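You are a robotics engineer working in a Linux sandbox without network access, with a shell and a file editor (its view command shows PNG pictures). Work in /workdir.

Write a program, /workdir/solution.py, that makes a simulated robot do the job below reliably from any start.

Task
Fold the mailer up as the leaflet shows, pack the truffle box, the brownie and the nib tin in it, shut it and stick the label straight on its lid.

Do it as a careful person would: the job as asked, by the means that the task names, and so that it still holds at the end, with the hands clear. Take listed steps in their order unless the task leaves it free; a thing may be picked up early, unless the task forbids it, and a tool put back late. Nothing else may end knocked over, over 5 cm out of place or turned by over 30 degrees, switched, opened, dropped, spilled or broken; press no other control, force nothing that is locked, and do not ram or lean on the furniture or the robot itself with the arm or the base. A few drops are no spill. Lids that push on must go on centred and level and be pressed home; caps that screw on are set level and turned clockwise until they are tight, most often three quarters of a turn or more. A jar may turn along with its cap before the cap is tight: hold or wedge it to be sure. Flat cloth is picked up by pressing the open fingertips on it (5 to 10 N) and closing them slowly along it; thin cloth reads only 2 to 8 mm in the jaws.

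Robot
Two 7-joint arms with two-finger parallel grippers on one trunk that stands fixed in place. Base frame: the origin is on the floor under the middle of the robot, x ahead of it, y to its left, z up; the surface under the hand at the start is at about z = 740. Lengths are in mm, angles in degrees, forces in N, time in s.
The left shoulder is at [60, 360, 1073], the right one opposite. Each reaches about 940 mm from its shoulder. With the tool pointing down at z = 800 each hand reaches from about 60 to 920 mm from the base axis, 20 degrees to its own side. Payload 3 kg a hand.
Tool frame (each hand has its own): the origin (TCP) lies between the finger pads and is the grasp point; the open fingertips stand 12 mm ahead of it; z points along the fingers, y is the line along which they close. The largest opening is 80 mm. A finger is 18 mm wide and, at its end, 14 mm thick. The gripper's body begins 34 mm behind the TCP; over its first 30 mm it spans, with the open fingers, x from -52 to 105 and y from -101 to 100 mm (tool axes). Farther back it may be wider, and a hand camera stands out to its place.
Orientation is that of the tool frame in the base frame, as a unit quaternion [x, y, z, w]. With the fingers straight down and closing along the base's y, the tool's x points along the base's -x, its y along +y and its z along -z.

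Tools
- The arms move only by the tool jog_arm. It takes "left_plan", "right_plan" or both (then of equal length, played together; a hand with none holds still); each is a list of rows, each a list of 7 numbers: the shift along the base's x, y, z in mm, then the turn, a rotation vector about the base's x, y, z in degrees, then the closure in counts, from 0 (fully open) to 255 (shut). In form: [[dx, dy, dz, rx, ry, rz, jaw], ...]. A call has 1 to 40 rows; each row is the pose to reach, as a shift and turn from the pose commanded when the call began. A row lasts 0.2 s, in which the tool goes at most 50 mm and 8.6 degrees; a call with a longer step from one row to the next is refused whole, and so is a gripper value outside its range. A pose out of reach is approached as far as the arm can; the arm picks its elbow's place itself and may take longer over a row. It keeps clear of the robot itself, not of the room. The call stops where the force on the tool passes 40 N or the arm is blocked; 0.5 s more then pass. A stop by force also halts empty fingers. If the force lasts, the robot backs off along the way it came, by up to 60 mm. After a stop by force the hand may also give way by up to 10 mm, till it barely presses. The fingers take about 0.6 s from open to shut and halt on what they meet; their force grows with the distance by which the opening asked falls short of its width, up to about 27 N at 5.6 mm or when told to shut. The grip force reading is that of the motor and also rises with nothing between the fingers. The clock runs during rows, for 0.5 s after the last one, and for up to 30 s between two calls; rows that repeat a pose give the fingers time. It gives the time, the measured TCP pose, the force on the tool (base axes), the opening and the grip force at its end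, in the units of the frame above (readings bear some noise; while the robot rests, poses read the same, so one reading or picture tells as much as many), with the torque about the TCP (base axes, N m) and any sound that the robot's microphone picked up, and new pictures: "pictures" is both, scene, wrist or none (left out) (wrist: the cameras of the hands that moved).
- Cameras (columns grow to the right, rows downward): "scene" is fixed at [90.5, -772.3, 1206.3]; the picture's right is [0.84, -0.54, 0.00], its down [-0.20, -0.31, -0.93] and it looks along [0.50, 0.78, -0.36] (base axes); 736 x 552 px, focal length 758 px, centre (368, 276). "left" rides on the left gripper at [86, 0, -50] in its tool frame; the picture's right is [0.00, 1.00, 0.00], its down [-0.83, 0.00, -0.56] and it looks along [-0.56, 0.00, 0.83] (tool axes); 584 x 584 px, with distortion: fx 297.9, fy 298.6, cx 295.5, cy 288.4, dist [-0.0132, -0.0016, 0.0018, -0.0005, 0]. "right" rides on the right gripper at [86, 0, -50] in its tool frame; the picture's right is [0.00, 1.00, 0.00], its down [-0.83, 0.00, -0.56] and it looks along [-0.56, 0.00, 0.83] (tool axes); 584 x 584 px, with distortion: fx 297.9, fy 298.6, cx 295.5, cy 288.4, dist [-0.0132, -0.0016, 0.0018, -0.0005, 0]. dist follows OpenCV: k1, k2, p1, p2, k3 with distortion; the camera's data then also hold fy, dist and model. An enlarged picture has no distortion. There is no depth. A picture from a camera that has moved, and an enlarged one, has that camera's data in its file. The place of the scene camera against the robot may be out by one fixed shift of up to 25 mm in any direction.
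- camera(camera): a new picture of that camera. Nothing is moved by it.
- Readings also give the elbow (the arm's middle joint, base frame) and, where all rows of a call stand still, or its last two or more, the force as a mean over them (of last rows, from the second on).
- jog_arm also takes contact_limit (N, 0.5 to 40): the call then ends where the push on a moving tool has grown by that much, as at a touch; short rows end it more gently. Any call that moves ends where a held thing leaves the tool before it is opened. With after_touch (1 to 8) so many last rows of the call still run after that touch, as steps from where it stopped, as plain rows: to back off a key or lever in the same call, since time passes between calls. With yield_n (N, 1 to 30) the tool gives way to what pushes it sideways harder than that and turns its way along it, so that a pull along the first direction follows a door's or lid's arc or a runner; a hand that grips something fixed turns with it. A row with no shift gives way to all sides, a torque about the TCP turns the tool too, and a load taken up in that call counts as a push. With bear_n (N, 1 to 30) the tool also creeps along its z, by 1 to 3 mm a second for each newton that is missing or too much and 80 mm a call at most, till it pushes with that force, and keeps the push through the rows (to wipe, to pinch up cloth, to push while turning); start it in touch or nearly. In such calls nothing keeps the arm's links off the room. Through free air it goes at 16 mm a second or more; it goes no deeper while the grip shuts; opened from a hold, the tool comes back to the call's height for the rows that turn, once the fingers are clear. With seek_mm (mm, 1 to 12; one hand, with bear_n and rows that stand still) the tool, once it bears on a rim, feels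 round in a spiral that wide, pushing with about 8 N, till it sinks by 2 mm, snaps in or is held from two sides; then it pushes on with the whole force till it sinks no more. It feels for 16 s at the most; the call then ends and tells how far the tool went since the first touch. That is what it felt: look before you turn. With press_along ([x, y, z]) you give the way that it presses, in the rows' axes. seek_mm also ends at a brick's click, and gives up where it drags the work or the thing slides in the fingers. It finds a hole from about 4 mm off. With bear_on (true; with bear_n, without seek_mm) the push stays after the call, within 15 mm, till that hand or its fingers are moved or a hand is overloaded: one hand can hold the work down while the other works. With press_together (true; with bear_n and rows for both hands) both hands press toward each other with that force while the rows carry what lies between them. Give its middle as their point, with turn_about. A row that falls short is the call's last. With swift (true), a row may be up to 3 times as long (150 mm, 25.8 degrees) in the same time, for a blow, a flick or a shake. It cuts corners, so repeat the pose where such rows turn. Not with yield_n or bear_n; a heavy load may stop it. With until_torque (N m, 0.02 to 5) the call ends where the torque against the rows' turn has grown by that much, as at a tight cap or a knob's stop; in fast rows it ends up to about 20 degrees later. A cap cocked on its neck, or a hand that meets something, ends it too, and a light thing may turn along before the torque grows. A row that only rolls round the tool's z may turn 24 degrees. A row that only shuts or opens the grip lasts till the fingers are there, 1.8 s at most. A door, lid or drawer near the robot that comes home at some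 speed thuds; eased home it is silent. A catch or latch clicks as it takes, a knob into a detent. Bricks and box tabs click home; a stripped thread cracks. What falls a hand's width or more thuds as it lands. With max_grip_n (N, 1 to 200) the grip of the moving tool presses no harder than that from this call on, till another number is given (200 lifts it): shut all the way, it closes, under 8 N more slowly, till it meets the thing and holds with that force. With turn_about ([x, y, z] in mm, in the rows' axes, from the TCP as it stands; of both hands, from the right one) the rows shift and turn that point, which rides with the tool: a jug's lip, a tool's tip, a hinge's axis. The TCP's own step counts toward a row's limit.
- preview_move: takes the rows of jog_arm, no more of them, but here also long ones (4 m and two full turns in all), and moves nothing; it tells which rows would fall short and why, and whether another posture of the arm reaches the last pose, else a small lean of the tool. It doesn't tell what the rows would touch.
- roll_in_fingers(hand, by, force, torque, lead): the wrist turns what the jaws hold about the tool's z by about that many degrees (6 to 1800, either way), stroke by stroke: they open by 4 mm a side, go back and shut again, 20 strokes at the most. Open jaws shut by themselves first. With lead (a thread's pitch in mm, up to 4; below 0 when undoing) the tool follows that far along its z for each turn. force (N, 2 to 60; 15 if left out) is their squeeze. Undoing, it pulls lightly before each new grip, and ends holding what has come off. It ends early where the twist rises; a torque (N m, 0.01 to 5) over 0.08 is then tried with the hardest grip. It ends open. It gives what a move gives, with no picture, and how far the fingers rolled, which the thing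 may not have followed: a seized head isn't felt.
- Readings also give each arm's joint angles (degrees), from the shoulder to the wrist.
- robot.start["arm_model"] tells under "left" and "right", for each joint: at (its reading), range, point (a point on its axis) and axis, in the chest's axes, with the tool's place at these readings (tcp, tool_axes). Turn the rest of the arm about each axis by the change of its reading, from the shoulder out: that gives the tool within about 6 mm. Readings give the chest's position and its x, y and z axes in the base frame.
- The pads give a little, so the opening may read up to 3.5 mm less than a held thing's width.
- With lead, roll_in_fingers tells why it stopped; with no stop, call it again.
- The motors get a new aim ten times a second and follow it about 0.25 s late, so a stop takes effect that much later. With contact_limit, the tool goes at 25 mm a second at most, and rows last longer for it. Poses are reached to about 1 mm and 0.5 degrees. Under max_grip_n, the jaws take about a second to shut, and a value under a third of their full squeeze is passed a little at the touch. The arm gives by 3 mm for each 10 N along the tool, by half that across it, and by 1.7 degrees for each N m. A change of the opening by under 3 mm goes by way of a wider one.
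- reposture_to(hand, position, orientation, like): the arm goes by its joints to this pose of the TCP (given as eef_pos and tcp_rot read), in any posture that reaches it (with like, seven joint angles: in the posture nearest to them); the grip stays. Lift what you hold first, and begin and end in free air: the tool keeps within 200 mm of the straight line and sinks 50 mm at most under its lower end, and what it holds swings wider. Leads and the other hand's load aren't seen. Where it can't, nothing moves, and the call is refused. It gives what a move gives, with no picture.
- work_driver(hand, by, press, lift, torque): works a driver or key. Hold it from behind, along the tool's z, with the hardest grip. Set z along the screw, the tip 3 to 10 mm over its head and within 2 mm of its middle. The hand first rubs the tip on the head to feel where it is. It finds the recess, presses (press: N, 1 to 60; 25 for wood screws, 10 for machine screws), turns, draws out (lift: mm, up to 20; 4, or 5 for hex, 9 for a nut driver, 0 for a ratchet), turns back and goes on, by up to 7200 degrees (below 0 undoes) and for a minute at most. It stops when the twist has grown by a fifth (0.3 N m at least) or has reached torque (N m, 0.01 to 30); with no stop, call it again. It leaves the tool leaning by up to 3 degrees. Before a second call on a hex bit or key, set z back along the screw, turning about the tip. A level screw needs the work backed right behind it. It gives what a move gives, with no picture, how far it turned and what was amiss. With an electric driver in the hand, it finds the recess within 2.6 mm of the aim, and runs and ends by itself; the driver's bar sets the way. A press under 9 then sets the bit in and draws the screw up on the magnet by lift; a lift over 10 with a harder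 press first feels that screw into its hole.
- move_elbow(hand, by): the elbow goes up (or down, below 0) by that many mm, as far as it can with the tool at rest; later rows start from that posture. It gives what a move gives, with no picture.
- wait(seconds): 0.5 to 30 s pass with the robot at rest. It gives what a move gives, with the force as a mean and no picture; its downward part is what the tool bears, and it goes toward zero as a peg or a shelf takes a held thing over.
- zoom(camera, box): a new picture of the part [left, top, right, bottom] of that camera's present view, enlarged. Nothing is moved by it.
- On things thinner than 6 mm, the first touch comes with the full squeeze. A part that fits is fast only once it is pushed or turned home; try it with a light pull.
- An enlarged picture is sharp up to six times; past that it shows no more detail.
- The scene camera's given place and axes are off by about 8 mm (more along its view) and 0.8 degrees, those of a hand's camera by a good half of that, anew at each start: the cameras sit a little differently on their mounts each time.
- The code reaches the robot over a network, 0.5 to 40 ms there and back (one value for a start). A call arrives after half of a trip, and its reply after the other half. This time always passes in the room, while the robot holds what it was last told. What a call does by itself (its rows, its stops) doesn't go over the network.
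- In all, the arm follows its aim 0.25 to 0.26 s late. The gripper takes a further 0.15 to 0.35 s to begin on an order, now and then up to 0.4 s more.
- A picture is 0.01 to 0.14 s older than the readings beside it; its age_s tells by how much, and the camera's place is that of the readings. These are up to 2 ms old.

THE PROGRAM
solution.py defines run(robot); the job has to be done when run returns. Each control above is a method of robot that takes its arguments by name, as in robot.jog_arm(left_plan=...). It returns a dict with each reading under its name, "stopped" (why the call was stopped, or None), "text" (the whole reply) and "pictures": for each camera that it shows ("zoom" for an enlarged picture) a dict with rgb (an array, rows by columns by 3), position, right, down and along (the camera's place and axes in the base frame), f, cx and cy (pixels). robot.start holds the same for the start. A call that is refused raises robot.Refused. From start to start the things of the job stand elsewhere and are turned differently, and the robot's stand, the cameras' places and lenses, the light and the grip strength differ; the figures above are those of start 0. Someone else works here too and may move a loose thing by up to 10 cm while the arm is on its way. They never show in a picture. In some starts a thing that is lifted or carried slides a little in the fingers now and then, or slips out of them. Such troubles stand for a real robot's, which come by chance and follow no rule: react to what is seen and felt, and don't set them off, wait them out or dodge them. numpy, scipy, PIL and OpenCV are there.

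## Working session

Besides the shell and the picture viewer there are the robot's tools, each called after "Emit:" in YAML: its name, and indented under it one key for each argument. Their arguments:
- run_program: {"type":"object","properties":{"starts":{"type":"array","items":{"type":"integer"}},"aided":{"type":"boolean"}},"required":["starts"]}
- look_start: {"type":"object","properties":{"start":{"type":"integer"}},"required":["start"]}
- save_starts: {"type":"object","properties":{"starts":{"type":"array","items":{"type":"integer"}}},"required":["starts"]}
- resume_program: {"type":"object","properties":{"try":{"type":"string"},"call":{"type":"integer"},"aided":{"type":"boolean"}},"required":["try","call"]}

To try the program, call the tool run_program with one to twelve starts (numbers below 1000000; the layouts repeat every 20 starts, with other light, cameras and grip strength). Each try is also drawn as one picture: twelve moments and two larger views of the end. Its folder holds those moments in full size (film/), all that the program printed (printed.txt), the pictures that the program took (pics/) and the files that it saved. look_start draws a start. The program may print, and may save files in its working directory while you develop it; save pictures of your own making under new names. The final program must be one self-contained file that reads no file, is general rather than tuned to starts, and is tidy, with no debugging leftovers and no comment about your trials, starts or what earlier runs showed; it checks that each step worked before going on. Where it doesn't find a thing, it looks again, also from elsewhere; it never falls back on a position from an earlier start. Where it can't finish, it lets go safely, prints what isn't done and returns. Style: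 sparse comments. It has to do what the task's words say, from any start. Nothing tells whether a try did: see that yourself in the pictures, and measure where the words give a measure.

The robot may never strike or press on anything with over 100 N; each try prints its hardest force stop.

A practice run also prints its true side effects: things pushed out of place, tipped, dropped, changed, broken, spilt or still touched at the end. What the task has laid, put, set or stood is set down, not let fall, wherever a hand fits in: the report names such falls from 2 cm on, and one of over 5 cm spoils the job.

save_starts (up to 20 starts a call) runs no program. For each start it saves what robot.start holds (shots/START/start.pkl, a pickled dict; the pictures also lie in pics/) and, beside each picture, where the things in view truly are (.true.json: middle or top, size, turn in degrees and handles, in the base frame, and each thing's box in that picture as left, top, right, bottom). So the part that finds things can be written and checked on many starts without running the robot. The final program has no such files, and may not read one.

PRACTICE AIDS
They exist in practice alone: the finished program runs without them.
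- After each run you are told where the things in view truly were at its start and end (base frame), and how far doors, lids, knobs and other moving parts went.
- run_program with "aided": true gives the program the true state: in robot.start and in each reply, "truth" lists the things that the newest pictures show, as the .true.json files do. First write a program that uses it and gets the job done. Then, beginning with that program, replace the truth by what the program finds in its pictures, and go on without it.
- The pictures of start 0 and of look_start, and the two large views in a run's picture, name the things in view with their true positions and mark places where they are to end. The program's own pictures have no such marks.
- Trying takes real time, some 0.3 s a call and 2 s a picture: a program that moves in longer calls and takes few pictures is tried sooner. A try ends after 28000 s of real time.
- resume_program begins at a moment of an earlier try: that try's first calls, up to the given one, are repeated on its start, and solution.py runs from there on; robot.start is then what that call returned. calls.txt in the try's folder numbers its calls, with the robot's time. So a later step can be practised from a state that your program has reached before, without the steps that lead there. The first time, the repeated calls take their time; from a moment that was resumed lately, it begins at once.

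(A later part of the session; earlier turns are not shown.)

```bash
cd /workdir; grep -E 'fit (board|mailer|tru|bro|nib)' runs/062_start260/log.txt | head -14 | cut -c1-130; ls runs/062_start260/f0*.pkl | head; ls runs/062_start260/pics | head -30; echo; ./L 062_start269 'roll_wall+7.* r' 'pack the' 150 | head -40; echo; ./L 062_start262 'fold the right' 'pack the' 150 | grep -E 'seat_tabs|roll_wall'
```

```text
 fit mailer find+5 0.61/408 [365. -97. 1.] err[0.4 -6.1 -0.3] !!ERR
 fit mailer survey+12 0.87/1870 [365. -92. 1.] err[-0.1 -1.4 0.1]
 fit truffle box find+5 0.89/80 [607. 318. 70.] err[-0.9 -1.3 0.1]
 fit brownie find+5 0.81/90 [687. 288. 73.] err[-0.1 -1.7 -0.4]
 fit nib tin find+5 0.50/24 [762. 262. 30.] err[-2.8 -0.2 0. ]
 fit mailer clear_hands+14 0.94/605 [366. -92. 1.] err[0.9 -1.3 0.2]
 fit mailer find+5 0.93/421 [364. -92. 1.] err[-0.6 -0.6 0.2]
 fit mailer survey+12 0.87/1929 [365. -92. 1.] err[-0.2 -1.4 0.2]
 fit truffle box find+5 0.93/84 [607. 318. 70.] err[-1. -1.3 -0.1]
 fit brownie find+5 0.65/92 [686. 289. 74.] err[-1.2 -0.9 0.8]
 fit nib tin find+5 0.50/24 [762. 261. 30.] err[-2.6 -0.6 0. ]
 fit mailer clear_hands+14 0.92/608 [366. -93. 1.] err[1. -1.7 0.2]
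 fit mailer find+5 0.92/415 [364. -92. 1.] err[-0.7 -0.9 0.2]
 fit mailer survey+12 0.87/1948 [365. -93. 1.] err[-0.2 -1.5 0.2]
runs/062_start260/f003_mai.pkl
runs/062_start260/f012_mai.pkl
runs/062_start260/f031_mai.pkl
runs/062_start260/f034_mai.pkl
runs/062_start260/f043_mai.pkl
runs/062_start260/f062_mai.pkl
runs/062_start260/f065_mai.pkl
runs/062_start260/f074_mai.pkl
runs/062_start260/f093_mai.pkl
runs/062_start260/f096_mai.pkl
000_left.json
000_left.png
000_right.json
000_right.png
000_scene.json
000_scene.png
002_left.json
002_left.png
003_right.json
003_right.png
006_left.json
006_left.png
007_right.json
007_right.png
009_left.json
009_left.png
010_right.json
010_right.png
013_left.json
013_left.png
014_right.json
014_right.png
017_left.json
017_left.png
018_right.json
018_right.png
020_left.json
020_left.png
021_right.json
021_right.png

194] roll_wall+7 (l[0 0 16]) r rOut=33
195] roll_wall+10 (l[1 -1 1]) r rOut=43 rTop=8 rInn=8 maile[462 103 742 5 0] !!STOP row 6 (left hand): F40 [470. -114. 832.] [30. 15. 1. 142. 0. 24. 2
196] roll_wall+10 lF=[-2 4 4] w=3.0
197] roll_wall+10 lF=[-4 5 17] w=3.0
198] roll_wall+10 (l[-10 6 34]) r rOut=81 rTop=11
199] roll_wall+11 (l[2 -2 4]) rF=[-1 0 3] rOut=90 rTop=72 rInn=16
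200] roll_wall+12 (l[-7 4 23]) r rTop=98 rInn=42
201] seat_tabs+5 (l[3 -3 4]) rF=[-4 -1 10] w=8.9 rbEar=90 rTop=72 rInn=108
202] seat_tabs+7 (l[1 1 7]) rF=[0 2 6] w=9.6 rfEar=90 rTop=81 rInn=99 ~heard: click, click
203] seat_tabs+9 (l[0 1 4]) rF=[-3 0 21] w=9.5 rTop=90 rInn=90
204] seat_tabs+13 (l[0 0 -2]) r w=24.8 !!STOP row 1 (left hand): F40 [464. 6. 770.] [37. 31. 4. 126. -7. 22. 43.]
205] seat_tabs+13 lF=[-10 4 27] w=2.6
206] seat_tabs+13 lF=[1 -1 -2] w=2.6 !!STOP row 1 (left hand): F40 [400. 160. 784.] [-14. 23. 47. 154. 61. -1. -118.]
207] seat_tabs+13 l w=2.6
208] seat_tabs+13 lF=[0 0 5] w=2.6 !!STOP row 3 (left hand): F40 [400. 161. 784.] [-15. 23. 47. 154. 61. -2. -118.]
209] seat_tabs+13 l w=2.6
210] seat_tabs+13 l w=2.6 !!STOP row 2 (left hand): F40 [400. 161. 784.] [-15. 23. 47. 154. 61. -2. -118.]
211] seat_tabs+13 (l[1 0 -1]) r w=15.8
212] seat_tabs+15 (l[1 0 -2]) rF=[-6 -5 22] w=15.8
 place [474 0 -5] edge 282 wall 604.0 card 105 hand (157, 6) reach 314 491 shun 26
214] carry+6 l w=2.6 r maile[475 3 743 -5 1]
=== pack the truffle box call 216 t=363

206] roll_wall+7 (l[-3 -3 14]) r rOut=34
207] roll_wall+10 (l[-1 4 12]) r rOut=82 rTop=12 rInn=7
208] roll_wall+11 (l[-2 1 12]) rF=[2 -1 2] rOut=90 rTop=76 rInn=12
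209] roll_wall+12 (l[0 1 11]) r rTop=98 rInn=42 maile[487 89 741 0 0]
210] seat_tabs+5 (l[-2 0 13]) rF=[-1 1 3] w=8.8 rbEar=90 rTop=70 rInn=111
211] seat_tabs+7 (l[2 -2 8]) rF=[0 -1 8] w=9.5 rTop=81 rInn=99 ~heard: click, click
212] seat_tabs+9 (l[3 -2 4]) rF=[-6 -6 25] w=9.5 rTop=89 rInn=92
214] seat_tabs+15 (l[0 -2 9]) rF=[-7 -2 24]
```

```bash
cd /workdir; ls; wc -l src/*; cat mk; ls runs | tail -5; ls runs/062_start260 runs/062_start260/pics | head -80
```

```text
L
S
__pycache__
dev
mk
pics
runs
shots
solution.py
src
src_050
src_052
src_056
src_057
src_061
start0
   85 src/a_base.py
  365 src/b_vision.py
  246 src/c_arms.py
  188 src/d_room.py
  480 src/e_fold.py
  445 src/f_pack.py
   66 src/g_main.py
   17 src/t1.py
   15 src/t2.py
   11 src/t3.py
   12 src/t4.py
  103 src/z_debug.py
 2033 total
#!/bin/bash
# ./mk final | ./mk 'dict(stop=2)' [state.pkl ...]
cd /workdir/src; cat a_base.py b_vision.py c_arms.py d_room.py e_fold.py f_pack.py g_main.py > ../solution.py
[ "$1" = final ] && exit
cat z_debug.py >> ../solution.py; echo "OPT = ${1:-dict()}" >> ../solution.py; shift
python3 - "$@" >> ../solution.py <<'P'
import sys,base64
print('import base64\nRESUME = [pickle.loads(base64.b64decode(s)) for s in', [base64.b64encode(open('/workdir/'+f,'rb').read()) for f in sys.argv[1:]], ']')
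P
061_start254
062_start260
062_start262
062_start269
062_start274
runs/062_start260:
calls.txt
f003_mai.pkl
f012_mai.pkl
f031_mai.pkl
f034_mai.pkl
f043_mai.pkl
f062_mai.pkl
f065_mai.pkl
f074_mai.pkl
f093_mai.pkl
f096_mai.pkl
f105_mai.pkl
f124_mai.pkl
f127_mai.pkl
f136_mai.pkl
f155_mai.pkl
f158_mai.pkl
f167_mai.pkl
f186_mai.pkl
film
film.png
log.txt
o002_l_mai.jpg
o003_r_mai.jpg
o030_l_mai.jpg
o031_r_mai.jpg
o033_l_mai.jpg
o034_r_mai.jpg
o061_l_mai.jpg
o062_r_mai.jpg
o064_l_mai.jpg
o065_r_mai.jpg
o092_l_mai.jpg
o093_r_mai.jpg
o095_l_mai.jpg
o096_r_mai.jpg
o123_l_mai.jpg
o124_r_mai.jpg
o126_l_mai.jpg
o127_r_mai.jpg
o154_l_mai.jpg
o155_r_mai.jpg
o157_l_mai.jpg
o158_r_mai.jpg
o185_l_mai.jpg
o186_r_mai.jpg
pics
printed.txt
s000.pkl
s031.pkl
s062.pkl
s093.pkl
s124.pkl
s155.pkl
solution.py

runs/062_start260/pics:
000_left.json
000_left.png
000_right.json
000_right.png
000_scene.json
000_scene.png
002_left.json
002_left.png
003_right.json
003_right.png
006_left.json
006_left.png
007_right.json
007_right.png
009_left.json
009_left.png
010_right.json
010_right.png
013_left.json
013_left.png
014_right.json
014_right.png
```

```bash
cd /workdir; cat src/a_base.py src/b_vision.py
```

```text
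"""Folds the mailer, packs the three goods, shuts it and sticks the label on its lid."""
import copy
import re
from contextlib import contextmanager
from itertools import product

import cv2
import numpy as np
from scipy.spatial.transform import Rotation

TABLE = 740.0
TIP = 12.3
UP = np.array([0., 0., 1.])
DOWN = np.diag([-1., 1., -1.])
SIDE = {'left': 1, 'right': -1}
OTHER = {'left': 'right', 'right': 'left'}


class Failed(Exception):
    """A step did not work."""


@contextmanager
def tolerated(what):
    try:
        yield
    except Failed as trouble:
        print(f'Could not {what}: {trouble}')


def vec(*a):
    return np.array(a, float)


def sin(a):
    return np.sin(np.radians(a))


def cos(a):
    return np.cos(np.radians(a))


def wrap(a, period=360):
    return (a + period / 2) % period - period / 2


def rotmat(v):
    return cv2.Rodrigues(np.radians(vec(*v)))[0]


def rotvec(R):
    return np.degrees(Rotation.from_matrix(R).as_rotvec())


def rx(a):
    return rotmat((a, 0, 0))


def ry(a):
    return rotmat((0, a, 0))


def rz(a):
    return rotmat((0, 0, a))


def rectangle(u0, u1, v0, v1):
    return [(u0, v0), (u1, v0), (u1, v1), (u0, v1)]


def block(x, y, z, n=4):
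    return np.stack(np.meshgrid(*(np.linspace(*span, n) for span in (x, y, z))), -1).reshape(-1, 3)


class Frame:
    """Axes on the table; for the mailer u points to the lid and v to its left."""

    def __init__(self, x, y, yaw):
        self.origin, self.yaw, self.R = vec(x, y, TABLE), yaw, rz(yaw)

    def __call__(self, u, v, z):
        return self.origin + self.R @ vec(u, v, z)

    def local(self, p):
        return (p - self.origin) @ self.R


# ---------------------------------------------------------------- seeing

HAND_BODY = [block((-31, 31), (-100, 100), (-100, -34)), block((-52, -29), (-20, 20), (-110, -43)),
             block((-45, 45), (-45, 45), (-260, -100)), block((30, 110), (-18, 18), (-100, -44))]


def finger_blocks(width):
    out = []
    for s in (1, -1):
        pad = s * width / 2, s * (width / 2 + 15)
        out.append(block((-10, 10), pad, (-14, TIP + 1), 2))
        out.append(np.vstack([block((-11, 11), pad, (-14, -6), 2),
                              block((-13, 13), (s * (6 + width / 4), s * (42 + width / 3)), (-40, -34), 2)]))
    return out


class View:
    """A hand camera's picture without distortion, and which of its pixels the robot hides."""

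    def __init__(self, picture, hand, readings, mount):
        self.K = np.array([[picture['f'], 0, picture['cx']], [0, picture['fy'], picture['cy']], [0, 0, 1]])
        self.rgb = cv2.undistort(np.float32(picture['rgb']), self.K, vec(*picture['dist']))
        self.given = vec(*picture['position']), np.c_[picture['right'], picture['down'], picture['along']]
        self.hand, self.mount, self.tones = hand, mount, {}
        self.free = np.zeros(self.rgb.shape[:2], np.uint8)
        self.free[6:525, 6:-6] = 1
        for h in SIDE:
            p, R = vec(*readings[h + '_eef_pos']), Rotation.from_quat(readings[h + '_tcp_rot']).as_matrix()
            blocks = finger_blocks(readings[h + '_grip_width']) + (HAND_BODY if h != hand else [])
            self.hide([b @ R.T + p for b in blocks])
            if h != hand:
                forearm = np.linspace(p - 207 * R[:, 2], readings[h + '_elbow'], 8)
                self.hide([np.vstack([q + block(*[(-55, 55)] * 3, 2) for q in forearm])])

    def pose(self):
        p, R = self.given
        return p + R @ self.mount[:3], R @ rotmat(self.mount[3:])

    def to_camera(self, points):
        p, R = self.pose()
        return (points - p) @ R

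    def pixels(self, q):
        return q @ self.K[:2].T / np.maximum(q[..., 2:], 1)

    def draw(self, solids, shrink=1):
        mask = np.zeros([n // shrink for n in self.free.shape], np.uint8)
        p, R = self.pose()
        for solid in solids:
            q = (solid - p) @ R
            q = q[q[:, 2] > 8]
            if len(q) > 2:
                px = np.clip((self.pixels(q) + .5) / shrink - .5, -4000, 4000)
                cv2.fillConvexPoly(mask, cv2.convexHull(np.int32(px * 8)), 1, shift=3)
        return mask

    def hide(self, solids):
        self.free = self.free * (1 - cv2.dilate(self.draw(solids), np.ones((11, 11))))

    def without(self, *things):
        view = copy.copy(self)
        view.hide([solid for thing in things for solid in thing.solids()])
        return view

    def tone(self, colour):
        if colour not in self.tones:
            self.tones[colour] = np.float32(colour(*cv2.GaussianBlur(self.rgb, (0, 0), .7).transpose(2, 0, 1)))
        return self.tones[colour]


def sample(image, px):
    px = np.float32(px)
    return cv2.remap(np.float32(image), px[..., 0], px[..., 1], cv2.INTER_LINEAR)


# Each tone is about 1 on its thing and about 0 around it.
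def brown(r, g, b):
    return np.clip((r - b) / (r + b + 20) / .27, -.3, 1.2)


def pink(r, g, b):
    return np.clip((r + b - 2 * g) / (r + b + 2 * g + 40) / .13, -.2, 1.2)


def yellow(r, g, b):
    return np.clip(((g - b) / (g + b + 20) - .2) / .33, -.2, 1.2)


def green(r, g, b):
    return np.clip(((g - r) / (g + r + 20) + .1) / .32, -.4, 1.4)


def white(r, g, b):
    grey = np.minimum(np.minimum(r, g), b)
    return np.clip((grey - .6 * np.median(grey)) / (250 - .6 * np.median(grey)) * 1.2, -.2, 1.2)


def paper(r, g, b):
    grey = np.minimum(np.minimum(r, g), b)
    table = np.median(grey[grey > 60])
    return np.clip(np.maximum(.2 + (grey - table) / max(min(255, 1.55 * table) - table, 20), brown(r, g, b) - .25), -.2, 1.2)


def dark(r, g, b):
    grey = np.maximum(np.maximum(r, g), b)
    return np.clip(2.2 - 2.2 * grey / np.median(grey), -.2, 1.2)


def pale(r, g, b):
    return 1 - brown(r, g, b)


class Slab:
    """A convex piece of a thing, with points along the rims of its two faces."""

    def __init__(self, outline, low, high, joint=None, spacing=5):
        self.outline = np.float32(outline)
        self.joint, self.high = joint, high
        corners = np.c_[self.outline, np.zeros(len(outline))]
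        rims = []
        for a, b in zip(corners, np.roll(corners, -1, 0)):
            length = np.linalg.norm(b - a)
            n = max(1, round(length / spacing))
            along = (b - a) / length
            side = np.cross(along, UP)
            side *= np.sign(side @ (a - corners.mean(0)))
            for k in range(n):
                p = a + (b - a) * (k + .5) / n
                rims += [(p + low * UP, along, side, -UP), (p + high * UP, along, side, UP)]
        self.rims = np.array(rims)
        self.solid = np.vstack([corners + low * UP, corners + high * UP, self.rims[::3, 0]])


class Thing:
    """Slabs on hinges. The state is x, y, yaw, z and the hinges' angles; slack is how far each may be off."""

    def __init__(self, name, colour, slabs, hinges=None):
        self.name, self.colour, self.slabs, self.hinges = name, colour, slabs, hinges or {}
        self.index = {k: i for i, k in enumerate(['x', 'y', 'yaw', 'z', *self.hinges])}
        self.state = np.zeros(len(self.index))
        self.slack = np.zeros(len(self.index))
        self.doubt = np.zeros(len(self.index))

    def __getitem__(self, key):
        return self.state[self.index[key]]

    def expect(self, key, value, slack):
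        self.state[self.index[key]], self.slack[self.index[key]] = value, slack

    @property
    def frame(self):
        return Frame(*self.state[:3])

    def placements(self, state):
        F = Frame(*state[:3])
        out = {None: (F.R, F.origin + state[3] * UP)}
        for (name, (parent, pivot, axis)), angle in zip(self.hinges.items(), state[4:]):
            R, p = out[parent]
            Q = rotmat(axis * angle)
            out[name] = R @ Q, p + R @ (pivot - Q @ pivot)
        return out

    def solids(self, state=None):
        placed = self.placements(self.state if state is None else state)
        return [s.solid @ placed[s.joint][0].T + placed[s.joint][1] for s in self.slabs]

    def rims(self):
        """Rim points with their directions, and how each moves with the state."""
        placed = self.placements(self.state)
        rims, motions = [], []
        for slab in self.slabs:
            R, p = placed[slab.joint]
            rim = slab.rims @ R.T
            rim[:, 0] += p
            motion = np.zeros((len(rim), len(self.state), 3))
            motion[:, [0, 1, 3]] = np.eye(3)
            motion[:, 2] = np.radians(np.cross(UP, rim[:, 0] - placed[None][1]))
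            joint = slab.joint
            while joint:
                parent, pivot, axis = self.hinges[joint]
                R, p = placed[parent]
                motion[:, self.index[joint]] = np.radians(np.cross(R @ axis, rim[:, 0] - p - R @ pivot))
                joint = parent
            rims.append(rim)
            motions.append(motion)
        return np.vstack(rims), np.vstack(motions)

    def edges(self, view, reach):
        """Pixel gaps from the model's silhouette to the picture's, with their derivatives."""
        rims, motions = self.rims()
        R = view.pose()[1]
        q = view.to_camera(rims[:, 0])
        along, side, face = (rims[:, i] @ R for i in (1, 2, 3))
        normal = np.cross(q, along)
        a, b = (normal * side).sum(1), (normal * face).sum(1)
        normal *= (np.sign(a + b) / np.maximum(np.hypot(normal[:, 0], normal[:, 1]), 1e-6))[:, None]
        px, out = view.pixels(q), normal[:, :2]
        probe = px[:, None] + out[:, None] * vec(-4, 0, 2.5, 5)[:, None]
        keep = (a * b > 0) & (q[:, 2] > 25) & (sample(view.free, probe).min(1) > .9)
        keep &= sample(view.draw(self.solids()), probe[:, 2:]).max(1) < .3
        if not keep.any():
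            return np.zeros(0), np.zeros(0), np.zeros((0, len(self.state) + 6)), np.zeros(0)
        q, px, out, normal = q[keep], px[keep], out[keep], normal[keep]
        offsets = steps(reach + 2, .5)
        line = px[:, None] + out[:, None] * offsets[:, None]
        profile = sample(view.tone(self.colour), line)
        n = len(offsets) - 3
        drop = sum(profile[:, 3 - k:n - k] - profile[:, 3 + k:n + k] for k in (1, 2, 3)) / 3
        drop *= sample(view.free, line[:, 3:-3]) > .9
        offsets = offsets[3:-3]
        best = 1 + np.argmax((drop * (1 - .5 * (offsets / (reach + 1)) ** 2))[:, 1:-1], 1)
        before, peak, after = (drop[np.arange(len(best)), best + k] for k in (-1, 0, 1))
        gap = offsets[best] + np.clip(.25 * (after - before) / np.maximum(2 * peak - before - after, 1e-4), -.5, .5)
        gain = normal * view.K[0, 0] / q[:, 2:]
        slope = np.c_[np.einsum('nk,njk->nj', gain @ R.T, motions[keep]), -gain, np.radians(np.cross(gain, q))]
        noise = np.hypot(1.2, view.K[0, 0] / q[:, 2] * 1.2)
        return gap, np.clip(peak / .15 - .6, 0, 1), slope, noise

    def fit(self, views, reaches=(12, 8, 5, 3, 3, 2), mounts=None):
        """Pulls the silhouette onto the pictures; gives the share of it that was found and its size."""
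        n = len(self.state)
        spread = np.r_[self.slack, np.tile(vec(4, 4, 7, .4, .4, .4) if mounts else np.full(6, 1e-4), 2)]
        moved = np.zeros(n + 12)
        for reach in reaches:
            H = np.diag(1 / np.maximum(spread, 1e-4) ** 2)
            g, found, total = -H @ moved, 0, 0
            for view in views:
                gap, sure, slope, noise = self.edges(view, reach)
                cols = np.r_[:n, n + 6 * (view.hand == 'right') + np.arange(6)]
                weight = sure / (1 + (gap / (noise * reach / 4)) ** 2) ** 2 / noise ** 2
                H[np.ix_(cols, cols)] += slope.T @ (slope * weight[:, None])
                g[cols] += slope.T @ (gap * weight)
                found += ((sure > .3) & (np.abs(gap) < .9 * noise)).sum()
                total += len(gap)
            step = np.linalg.solve(H, g)
            moved += step
            self.state += step[:n]
            for i, hand in enumerate(mounts or ()):
                mounts[hand] += step[n + 6 * i:n + 6 * i + 6]
        self.doubt = np.sqrt(np.diag(np.linalg.inv(H))[:n])
        return found / max(total, 1), total

    def scorer(self, views, shrink=4):
        """A function that tells how much more of the thing's colour than of others a state covers."""
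        maps = [cv2.resize(np.clip(3 * v.tone(self.colour) - 1.8, -1, 1) * v.free, None,
                           fx=1 / shrink, fy=1 / shrink, interpolation=cv2.INTER_AREA) for v in views]

        def score(state):
            solids = self.solids(state)
            return sum((m * v.draw(solids, shrink)).sum() for v, m in zip(views, maps))
        return score

    def scan(self, score, **spans):
        """Tries every mix of the given changes of the state and keeps the best."""
        changes = np.zeros((np.prod([len(s) for s in spans.values()]), len(self.state)))
        for key, grid in zip(spans, np.meshgrid(*spans.values())):
            changes[:, self.index[key]] = grid.ravel()
        self.state = max(self.state + changes[np.argsort(np.abs(changes).sum(1))], key=score).copy()

    def search(self, views, period=360, cell=3.):
        """Finds the thing anywhere on the table by its top face; gives how well that matched, up to 2."""
        height = max(s.high for s in self.slabs)
        x, y = np.meshgrid(np.arange(140, 1050, cell), np.arange(-680, 680, cell), indexing='ij')
        ground = np.stack([x, y, np.full_like(x, TABLE + height + self['z'])], -1)
        total, count = np.zeros_like(x), np.full_like(x, .3)
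        for view in views:
            q = view.to_camera(ground)
            px = view.pixels(q)
            seen = (sample(view.free, px) > .9) & (q[..., 2] > 20)
            total += seen * np.clip(4 * sample(view.tone(self.colour), px) - 2, -1, 1)
            count += seen
        mosaic = np.float32(total / count)
        radius = max(np.linalg.norm(s.outline, axis=1).max() for s in self.slabs)
        half, best = int(radius / cell) + 7, -9
        for yaw in np.arange(0, period, min(15, 900 / radius)):
            shape = np.zeros((2 * half + 1,) * 2, np.float32)
            for slab in self.slabs:
                cv2.fillConvexPoly(shape, np.int32((slab.outline @ rz(yaw)[1::-1, :2].T / cell + half) * 8), 1, shift=3)
            ring = cv2.dilate(shape, cv2.getStructuringElement(cv2.MORPH_ELLIPSE, (13, 13))) - shape
            match = cv2.filter2D(mosaic, -1, shape / shape.sum() - ring / ring.sum(), borderType=cv2.BORDER_CONSTANT)
            at = np.unravel_index(match.argmax(), match.shape)
            if match[at] > best:
                best, self.state[:3] = match[at], (x[at], y[at], wrap(yaw, period))
        return best


def make_mailer():
    """The blank; it rocks back on to its lid where that outweighs the rest."""
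    hinges, slabs = {'rock': (None, vec(56.5, 0, 0), vec(0, 1, 0))}, [Slab(rectangle(-56.5, 56.5, -98, 98), 0, 3, 'rock')]

    def panel(name, parent, pivot, outward, outline):
        hinges[name] = parent, vec(*pivot, 1.5), np.cross(vec(*outward, 0), UP)
        slabs.append(Slab(outline, 0, 3, name))

    corner = [(259 + 22 * sin(a), 59.5 + 22 * cos(a)) for a in (0, 22.5, 45, 67.5, 90)]
    panel('front', 'rock', (-56.5, 0), (-1, 0), rectangle(-116.5, -56.5, -94.7, 94.7))
    panel('back', 'rock', (56.5, 0), (1, 0), rectangle(56.5, 117.5, -94.7, 94.7))
    panel('lid', 'back', (117.5, 0), (1, 0), rectangle(117.5, 227, -87, 87))
    panel('tuck', 'lid', (227, 0), (1, 0), [(227, 81.5), *corner, *[(u, -v) for u, v in corner[::-1]], (227, -81.5)])
    ear = [(2.8, 94.7), (58.3, 94.7), (56.5, 122), (42.5, 146), (2.8, 146)]
    wing = [(3, 0), (5, 10), (10, 20), (20, 32), (33, 43), (48, 51), (84, 51), (103, 0)]
    for side, s in SIDE.items():
        for wall, e in (('front', -1), ('back', 1)):
            panel(f'{side} {wall} ear', wall, (0, 94.7 * s), (0, s), [(e * (56.5 + h), v * s) for h, v in ear])
        panel(f'{side} wing', 'lid', (0, 87 * s), (0, s), [(117.5 + a, (87 + d) * s) for a, d in wing])
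        panel(f'{side} outer', 'rock', (0, 98 * s), (0, s), rectangle(-57, 57, 98 * s, 159.3 * s))
        panel(f'{side} top', f'{side} outer', (0, 159.3 * s), (0, s), rectangle(-55, 55, 159.3 * s, 166 * s))
        panel(f'{side} inner', f'{side} top', (0, 166 * s), (0, s), [(-53, 166 * s), (53, 166 * s), (50, 226 * s), (-50, 226 * s)])
    thing = Thing('mailer', brown, slabs, hinges)
    thing.slack[:3] = 20, 20, 10
    return thing


def make_block(name, colour, length, width, height, z=0, axis=(0, 1, 0)):
    outline = rectangle(-length / 2, length / 2, -width / 2, width / 2)
    if length == width:
        outline = [(width / 2 * cos(a), width / 2 * sin(a)) for a in range(0, 360, 15)]
    hinge = {'tilt': (None, vec(0, 0, height / 2), vec(*axis))}
    thing = Thing(name, colour, [Slab(outline, 0, height, 'tilt')], hinge)
    thing.expect('z', z, 0)
    thing.slack[:3] = 10, 10, 10 * (length != width)
    return thing


def make_leaflet():
    hinge = {'lean': (None, vec(0, 0, 0), vec(0, -1, 0))}
    thing = Thing('leaflet', paper, [Slab(rectangle(0, 315, -210, 210), 0, 1, 'lean', 12)], hinge)
    thing.expect('lean', 57.5, 2)
    thing.slack[:3] = 20, 20, 10
    return thing


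def steps(reach, step):
    n = int(reach / step + .5)
    return step * np.arange(-n, n + 1)


def ground_lines(views, x, y):
    """For each row of a grid on the table, how strongly the shade changes across it."""
    total, count = 0, 20
    for view in views:
        q = view.to_camera(np.stack([x, y, np.full_like(x, TABLE)], -1))
        px = view.pixels(q)
        seen = (sample(view.free, px) > .9) & (q[..., 2] > 20)
        seen, shade = seen[4:] & seen[:-4], np.log(sample(view.rgb, px) + 20)
        total = total + (np.minimum(np.abs(shade[4:] - shade[:-4]).sum(2), .4) * seen).sum(1)
        count = count + seen.sum(1)
    return total / count


def table_edge(views, nearest):
    """The x of the table's front edge, which lies about where the blank comes nearest to the robot."""
    x, y = np.meshgrid(np.arange(nearest - 100, nearest + 40), steps(450, 10), indexing='ij')
    lines = ground_lines(views, x, y)
    strong = x[2:-2, 0][lines > np.median(lines[-25:]) + .11]
    return strong.max() - 2 if len(strong) else nearest


def left_wall(views, edge):
    """The y at which the table ends on the left, as far as that matters."""
    x, y = np.meshgrid(np.arange(edge + 30, edge + 430, 5.), np.arange(480, 720, 1.5))
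    lines = ground_lines(views, x, y)
    return min(y[2:-2, 0][lines > np.median(lines[:25]) + .17], default=680) + 10
```

```bash
cd /workdir; cat src/c_arms.py src/d_room.py
```

```text
# ---------------------------------------------------------------- moving

SHOULDER = {h: vec(60, 360 * s, 1073) for h, s in SIDE.items()}
FOLDED, STRETCHED = 290, 680


def split(R, hand):
    """A tool's lean (a rotation vector) and its roll, the roll within that wrist's range."""
    axis = np.cross(-UP, R[:, 2])
    size = np.linalg.norm(axis)
    lean = axis / max(size, 1e-9) * np.degrees(np.arctan2(size, -R[2, 2]))
    Q, s = rotmat(lean).T @ R @ DOWN, SIDE[hand]
    return np.r_[lean, s * (wrap(s * np.degrees(np.arctan2(Q[1, 0], Q[0, 0])) + 65) - 65)]


def join(angles):
    return rotmat(angles[:3]) @ rz(angles[3]) @ DOWN


def sideways(hand, lean, camera_out=False):
    """Jaws closing along the box's depth, the hand leaning to its own side."""
    s = SIDE[hand]
    return rx(-lean * s) @ rz((-90 if camera_out else 90) * s) @ DOWN


def stretch(hand, p, axis):
    """How far the wrist is from the shoulder with the tool at p pointing along axis, the elbow up."""
    wrist = p - 207 * axis - SHOULDER[hand]
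    forearm = 325 * UP - wrist
    forearm -= (forearm * axis).sum(-1, keepdims=True) * axis
    return np.linalg.norm(wrist + 88 * forearm / np.linalg.norm(forearm, axis=-1, keepdims=True), axis=-1)


def at_ease(hand, p, R):
    """The pose, moved ahead as far as is needed to keep the arm from folding up."""
    while stretch(hand, p, R[:, 2]) < FOLDED:
        p = p + vec(5, 0, 0)
    return p, R


def tip_at(p, R):
    return p - TIP * R[:, 2]


def tip_corners(R, width=0.):
    return np.array([R @ vec(x, y * (width / 2 + 14), TIP) for x in (-8.8, 8.8) for y in (-1, 1)])


def over_table(p, R, width, gap):
    return vec(p[0], p[1], TABLE + gap - tip_corners(R, width)[:, 2].min())


class Arms:
    """Turns ways of (position, orientation, opening, step) into rows; None keeps a value."""

    def __init__(self, robot):
        self.robot, self.readings = robot, robot.start
        self.aim = {h: self.pose(h) for h in SIDE}
        self.opening = {h: 80. for h in SIDE}
        self.trust = {h: 1 for h in SIDE}
        self.mounts = {h: np.zeros(6) for h in SIDE}
        self.pressing, self.load, self.clicks, self.wall = {}, {}, 0, 550

    def pose(self, hand):
        return vec(*self.readings[hand + '_eef_pos']), Rotation.from_quat(self.readings[hand + '_tcp_rot']).as_matrix()

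    def force(self, hand):
        return vec(*self.readings[hand + '_contact_force'])

    def width(self, hand):
        return self.readings[hand + '_grip_width']

    def sync(self, hand):
        self.aim[hand] = self.pose(hand)[0], self.aim[hand][1]

    def call(self, name, **arguments):
        try:
            reply = getattr(self.robot, name)(**arguments)
        except self.robot.Refused as refusal:
            raise Failed(f'a call was refused ({refusal})') from refusal
        if 'left_eef_pos' in reply:
            self.readings = reply
        self.clicks += sum(line.count('click') for line in reply['text'].split('\n') if 'heard' in line)
        return reply

    def view(self, hand):
        self.unwind(hand)
        return View(self.call('camera', camera=hand)['pictures'][hand], hand, self.readings, self.mounts[hand])

    def rows(self, hand, way, step=40., turn=7.):
        (p0, R0), w0, out = self.aim[hand], self.opening[hand], []
        for point in way:
            p, R, w, pace = (old if new is None else new for new, old in zip((*point, None, None, None), (p0, R0, w0, step)))
            begin = split(R0, hand)
            change = split(R, hand) - begin
            n = max(1, int(np.ceil(max(np.linalg.norm(p - p0) / pace, np.linalg.norm(change) * 1.15 / turn) - 1e-6)))
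            out += [(p0 + (p - p0) * k / n, join(begin + change * k / n), w) for k in range(1, n + 1)]
            p0, R0, w0 = p, R, w
        return out

    def go(self, hand, *way, **options):
        return self.both({hand: way}, **options)

    def both(self, ways, step=40., turn=7., rest=0, **options):
        paths = {h: self.rows(h, way, step, turn) for h, way in ways.items()}
        return self.play({h: rows + rows[-1:] * rest for h, rows in paths.items()}, **options)

    def play(self, paths, retries=2, **options):
        """Gives False where a pressing or touching move was stopped; any other stop is a failure."""
        n = max(map(len, paths.values()))
        paths = {h: rows + rows[-1:] * (n - len(rows)) for h, rows in paths.items()}
        feeling = 'bear_n' in options or 'contact_limit' in options
        for first in range(0, n, 40):
            plans = {}
            for h, rows in paths.items():
                p0, R0 = self.aim[h]
                self.pressing.pop(h, None)
                plans[h + '_plan'] = [[*map(float, p - p0), *map(float, rotvec(R @ R0.T)), round(255 * (1 - w / 80))]
                                      for p, R, w in rows[first:first + 40]]
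            stop = self.call('jog_arm', **plans, **options)['stopped']
            for h, rows in paths.items():
                p, R, self.opening[h] = rows[min(first + 39, n - 1)]
                if stop:
                    self.aim[h], self.trust[h] = self.pose(h), 1
                else:
                    self.arrive(h, p, R, 'bear_n' in options)
            self.check_loads()
            if not stop:
                continue
            holder = any(f'({h} hand)' in stop for h in self.pressing)
            for h in self.pressing:
                self.arrive(h, None, self.aim[h][1], True)
            if retries and (holder and not feeling or not re.search('force|blocked|contact|touch', stop)):
                for h, push in list(self.pressing.items()):
                    self.press(h, *push)
                row = re.search(r'row (\d+)', stop)
                k = min(first + (int(row[1]) - 1 if row else 0), n - 1)
                return self.play({h: self.rows(h, [rows[k]]) + rows[k + 1:] for h, rows in paths.items()}, retries - 1, **options)
            if feeling and 'blocked' not in stop:
                return False
            raise Failed(stop)
        for h in paths:
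            if not feeling and self.slouching(h):
                self.call('move_elbow', hand=h, by=120)
        return True

    def take(self, hand, name, least):
        """From now on the hand should hold this, and so be open by the least width or more."""
        if self.width(hand) < least:
            raise Failed(f'the {name} was missed')
        self.load[hand] = name, least, self.aim[hand]

    def check_loads(self):
        for hand, (name, least, _) in list(self.load.items()):
            if self.width(hand) < least:
                del self.load[hand]
                raise Failed(f'the {name} slipped out of the fingers')

    def slouching(self, hand):
        """Whether the elbow could be higher and hangs out towards the room or has swung well away from upright."""
        _, pitch, swing = self.readings[hand + '_joint angles'][:3]
        out = SIDE[hand] * self.readings[hand + '_elbow'][1] > (self.wall - 135 if hand == 'left' else 540)
        gain = 325 * (cos(pitch * cos(swing)) - cos(pitch))
        return gain > 3.5 and (out or abs(swing) > 20 and self.pose(hand)[0][2] > TABLE + 80)

    def wound_up(self, hand):
        """Whether the upper arm has turned round into its mirror posture, close to the joints' limits."""
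        return abs(self.readings[hand + '_joint angles'][2]) > 90

    def unwind(self, hand):
        """An upright upper arm lets its first and third joints drift apart; in free air they are turned back."""
        turn, pitch, swing, *rest = self.readings[hand + '_joint angles']
        p, sway = self.pose(hand)[0], 9 * abs(pitch) * (1 - cos(swing / 2))
        if abs(swing) < 35 or hand in self.load or sway > np.interp(p[2] - TABLE, [60, 90, 270, 285], [0, 16, 22, 130]):
            return
        with tolerated(f'unwind the {hand} arm'):
            self.call('reposture_to', hand=hand, position=list(p), orientation=list(self.readings[hand + '_tcp_rot']),
                      like=[wrap(turn + swing), pitch * cos(swing), 0, *rest])
            self.aim[hand], self.trust[hand] = self.pose(hand), 1

    def arrive(self, hand, p, R, borne):
        """Keeps track of the pose that the robot holds as its aim, from which the next rows count."""
        (q, Q), force = self.pose(hand), self.force(hand)
        if borne:
            self.aim[hand], self.trust[hand] = (q - .42 * force[2] * (force[2] > 2) * UP, R), 0
            return
        self.aim[hand], gap = (p, R), np.linalg.norm(q - p)
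        pinching = self.opening[hand] < 2 and 1 < self.width(hand) < 12
        if gap > 9 or np.linalg.norm(rotvec(Q @ R.T)) > 5:
            if np.linalg.norm(force) < 4:
                self.aim[hand], self.trust[hand] = (q, Q), 1
            if gap > 25:
                raise Failed(f'the {hand} hand fell short')
        elif np.linalg.norm(force) < 2.5 and self.trust[hand] < 4 and q[2] > TABLE + 50 and not pinching:
            self.trust[hand] += 1
            self.aim[hand] = p + (q - p) / self.trust[hand], R

    def shift(self, hand, by, width=None, **options):
        return self.go(hand, (self.aim[hand][0] + by, None, width), **options)

    def skim(self, hand, p, R, width):
        """Comes down to a pose whose fingertips are just off the table."""
        self.go(hand, (p + 30 * UP, R, width), (p + 2.5 * UP, None, None, 15))
        for _ in range(3):
            error = p[2] - self.pose(hand)[0][2]
            if self.force(hand)[2] > 2.5:
                return self.shift(hand, (.3 + .3 * self.force(hand)[2]) * UP)
            if abs(error) > .3:
                self.shift(hand, error * UP, rest=1)

    def bear(self, hand, force, rows, along=-UP, **options):
        return self.go(hand, (None,), rest=rows - 1, bear_n=force, press_along=list(map(float, along)), **options)

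    def feel(self, hand, along, reach):
        """Creeps on until something is met; gives whether that happened within reach."""
        start = self.pose(hand)[0]
        for rows in (6, 3, 3, 3, 3, 3):
            if not self.bear(hand, 5, rows, along) or (self.pose(hand)[0] - start) @ along > reach:
                return False
            if self.force(hand) @ along < -3.3:
                return True
        return False

    def press(self, hand, force, along=-UP):
        lowest = self.pose(hand)[0][2] - 13
        for _ in range(3):
            self.bear(hand, 4.5, 5)
            if self.pose(hand)[0][2] < lowest:
                raise Failed(f'the {hand} hand finds nothing to press on')
            if (force < 14 or self.bear(hand, 11, 2, along)) and self.bear(hand, force, 4, along):
                break
        self.pressing[hand] = force, along

    def hold_down(self, hand, p, R, width=80., pull=0., approach=40 * UP):
        """Pins the card to the table, pulling a little against the push that is to come."""
        q = over_table(p, R, width, 3)
        self.go(hand, (q + approach, R, width), (q + 4 * UP, None, None, 20))
        self.press(hand, 19.5 + 2 * np.linalg.norm(pull), pull - UP)

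    def holding(self, hand):
        return hand in self.pressing and self.force(hand)[2] > 12

    def let_go(self, hand, up=50):
        self.go(hand, (self.pose(hand)[0] + up * UP,), step=25, rest=1)


# ---------------------------------------------------------------- the table and what is on it

STATIONS = [(600, 260, 22), (420, 320, 34), (590, 170, 42), (520, 410, 42)]
HAND_POINTS = np.vstack([*(block((-x, x), (y - 25, y + 25), z, 3) for y in (-75, -25, 25, 75)
                           for x, z in ((20, (-60, -36)), (31, (-100, -64)))),
                         *HAND_BODY[1:], block((-45, 45), (-45, 45), (-230, -125)), *finger_blocks(40)])


def thinned(points):
    points = points[points[:, 2] < 230]
    return points[np.unique(np.int32(points // 12), axis=0, return_index=True)[1]]


def within(M, thing):
    return bool(np.all(np.abs(M.local(thing.frame.origin)[:2]) < (56, 92)))


class Job(Arms):
    def __init__(self, robot):
        super().__init__(robot)
        self.box, self.leaflet = make_mailer(), make_leaflet()
        self.board = make_block('board', brown, 260, 140, 12)
        self.label = make_block('label', white, 80, 56, .5, 74.5)
        self.feeder = make_block('feeder', dark, 118, 120, 75)
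        self.goods = [make_block('truffle box', pink, 76, 40, 36, 12), make_block('brownie', yellow, 78, 34, 18, 12),
                      make_block('nib tin', green, 45, 45, 22, 12)]
        self.edge, self.done = None, set()

    def views_from(self, place):
        self.both({h: [(*place(h, s), 80)] for h, s in SIDE.items()}, rest=1)
        return [self.view(h) for h in SIDE]

    def station(self, x, y, pitch):
        return self.views_from(lambda h, s: (vec(x, y * s, 1070), ry(pitch) @ DOWN))

    def find(self, thing, views, *hidden, period=180, share=.4):
        """Searches the whole table, with more pictures from elsewhere if need be."""
        for place in [None, *STATIONS]:
            views = views + self.station(*place) if place else views
            clear = [v.without(*hidden) for v in views]
            if thing.search(clear, period) > .6 and thing.fit(clear)[0] > share:
                return
        raise Failed(f'the {thing.name} was not found')

    def look(self, *hands, views=(), slack=6., rough=False):
        """Brings the mailer's place and hinge angles up to date; gives its frame."""
        box, fits = self.box, []
        views = [view.without(self.board) for view in [*views, *map(self.view, hands)]]
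        score = box.scorer(views)
        box.expect('rock', 0, 0)
        if 8 < box['back'] < 45 and not self.pressing:
            box.scan(score, rock=vec(0, box['back']))
        state, leeway = box.state.copy(), box.slack.copy()
        sprung = (np.abs(state) > 20) & (leeway > 0)
        for reach, loose in ((24 * rough, 0), (24 * rough, 10), (120, 0), (120, 10)):
            box.state, box.slack = state.copy(), np.maximum(leeway, loose * sprung)
            box.slack[:3] = (12, 12, 5) if reach else (slack, slack, slack / 2.5)
            if reach > 24:
                box.scan(score, x=steps(reach, 20), y=steps(reach, 20), yaw=steps(24, 12))
            if reach:
                box.scan(score, x=steps(24, 8), y=steps(24, 8), yaw=steps(8, 4))
            for hinge, i in [(k, box.index[k]) for k in box.hinges] * 2:
                if box.slack[i] >= 10:
                    box.scan(score, **{hinge: state[i] - box[hinge] + steps(2.5 * box.slack[i], 4)})
            share, size = box.fit(views)
            fits.append(((share - .05 * len(fits)) * (size > 40), box.state, np.minimum(box.slack, np.maximum(box.doubt, 3))))
            if max(fit[0] for fit in fits) > .62:
                break
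        share, box.state, box.slack = max(fits, key=lambda fit: fit[0])
        if share < .48:
            box.state, box.slack = state, leeway
            raise Failed('the mailer is not seen as expected')
        return box.frame

    def look_again(self, *hands):
        """Makes sure that the mailer was not moved while a hand was on its way to it."""
        before = self.box.state[:3].copy()
        M = self.look(*hands, slack=4)
        if np.abs(self.box.state[:3] - before).max() > 11:
            raise Failed('the mailer has been moved')
        return M

    def unpacked(self):
        return [t for t in self.goods if t.name not in self.done]

    def room(self, goods=True):
        """A function that gives how far points are, sideways, from anything that reaches up to them."""
        cell, levels = 4., vec(0, 18, 40, 54, 81, 120, 170, 230)
        sheet = self.leaflet.solids()[0]
        things = [self.board, self.feeder, *self.unpacked() * goods]
        maps = []
        for level in levels:
            taken = np.zeros((300, 400), np.uint8)
            taken[:, int(self.wall / cell + 200.5):] = 1
            for solid in [sheet[sheet[:, 2] > TABLE + level - 20], *(t.solids()[0] for t in things)]:
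                if solid[:, 2].max() > TABLE + level - 4:
                    cv2.fillConvexPoly(taken, cv2.convexHull(np.int32(solid[:, 1::-1] / cell + (200.5, .5))), 1)
            maps.append(cell * (cv2.distanceTransform(1 - taken, cv2.DIST_L2, 5) - cv2.distanceTransform(taken, cv2.DIST_L2, 5)))
        maps = np.array(maps)

        def gaps(points, poses):
            c, s = cos(poses[:, 2:]), sin(poses[:, 2:])
            x, y = poses[:, :1] + c * points[:, 0] - s * points[:, 1], poses[:, 1:2] + s * points[:, 0] + c * points[:, 1]
            level = np.maximum(np.searchsorted(levels, points[:, 2], 'right') - 1, 0)
            return maps[level, np.clip(np.int32(x / cell + .5), 0, 299), np.clip(np.int32(y / cell + 200.5), 0, 399)].min(1)
        return gaps

    def footprint(self):
        state = self.box.state.copy()
        state[:3] = 0
        return thinned(np.vstack(self.box.solids(state)) - TABLE * UP)

    def best_place(self, tools, favourite, shun=()):
        """Where these poses (hand, place, orientation) have room and are in reach; shun keeps points off spots."""
        poses = np.stack(np.meshgrid(np.arange(self.edge + 72, 640, 12), steps(240, 12), steps(30, 5)), -1).reshape(-1, 3)
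        c, s, gaps, here = cos(poses[:, 2]), sin(poses[:, 2]), self.room(not shun), self.box.state[:3]

        def turned(u, v, z):
            return np.c_[c * u - s * v, s * u + c * v, np.full_like(c, z)]

        def lack(value, least, scale):
            return (np.maximum(least - value, 0) / scale) ** 2

        origins = np.c_[poses[:, :2], np.full_like(c, TABLE)]
        cost = (((poses - favourite) / (45, 90, 8)) ** 2).sum(1) + lack(poses[:, 0], self.edge + 72 + 85 * np.abs(s), 3)
        reach = np.array([stretch(hand, origins + turned(*p), turned(*R[:, 2])) for hand, p, R in tools])
        cost += lack(reach.min(0), FOLDED, 7) + lack(STRETCHED, reach.max(0), 7)
        for u, v, spot, least in shun:
            cost += lack(np.linalg.norm((origins + turned(u, v, 0))[:, :2] - spot, axis=1), least, 8)
        card, hands = self.footprint(), thinned(np.vstack([HAND_POINTS @ R.T + vec(*p) for _, p, R in tools]))
        best = np.inf, None
        for batch in np.array_split(np.argsort(cost), len(poses) // 100):
            if cost[batch[0]] > best[0]:
                break
            total = cost[batch] + lack(gaps(hands, poses[batch]), 24, 3) + lack(gaps(card, poses[batch]), 16, 2)
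            for k in (.25, .5, .75) if self.box['back'] > 45 else ():
                total += lack(gaps(card, here + k * (poses[batch] - here)), 5, 3)
            best = min(best, (total.min(), batch[total.argmin()]))
        return Frame(*poses[best[1]])


def survey(b):
    box = b.box
    for _ in range(3):
        views = b.station(470, 170, 52)
        b.find(box, views, period=360, share=0)
        C = box.frame(50, 0, 0)
        views += b.station(min(C[0] + 130, 600), 340, 29)
        views += b.views_from(lambda h, s: (C + vec(-20, 190 * s, 230), rz(-70 * s) @ ry(10) @ DOWN))
        views += b.views_from(lambda h, s: (C + vec(0, 190 * s, 200), rz(-10 * s) @ sideways(h, 55)))
        box.search(views)
        for mount in b.mounts.values():
            mount[:] = 0
        if box.fit(views, (14, 12, 8, 6, 4, 3, 3, 2, 2), b.mounts)[0] > .75:
            break
    else:
        raise Failed('the flat mailer was not found')
    b.edge = table_edge([v.without(box) for v in views], np.vstack(box.solids())[:, 0].min())
    for thing in [*b.goods, b.board]:
        b.find(thing, views, box, share=.15)
    find_leaflet(b, views)
    b.wall = left_wall([v.without(box, b.board, b.leaflet, *b.goods) for v in views], b.edge)
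    b.find(b.label, views, b.leaflet)
    place_feeder(b, views)


def find_leaflet(b, views):
    leaflet = b.leaflet
    for place in [None, *STATIONS]:
        views = views + b.station(*place) if place else views
        clear = [v.without(b.box, b.board) for v in views]
        leaflet.state[:3] = b.edge + 490, 0, 0
        score = leaflet.scorer(clear, 8)
        leaflet.scan(score, x=steps(120, 30), y=steps(250, 50), yaw=steps(20, 10))
        leaflet.scan(score, x=steps(24, 8), y=steps(45, 15), yaw=steps(8, 4))
        if leaflet.fit(clear, (20, 12, 8, 5, 3, 3))[0] > .4:
            return
    raise Failed('the leaflet was not found')


def place_feeder(b, views):
    """The feeder lies under the label's trailing end; the label's u is turned to point that way."""
    L = b.label.frame
    options = [vec(*L(43 * s, 0, 0)[:2], wrap(L.yaw + 90 - 90 * s), 0, 0) for s in (1, -1)]
    b.feeder.state = max(options, key=b.feeder.scorer([v.without(b.label) for v in views]))
    b.label.state[2] = b.feeder['yaw']
```

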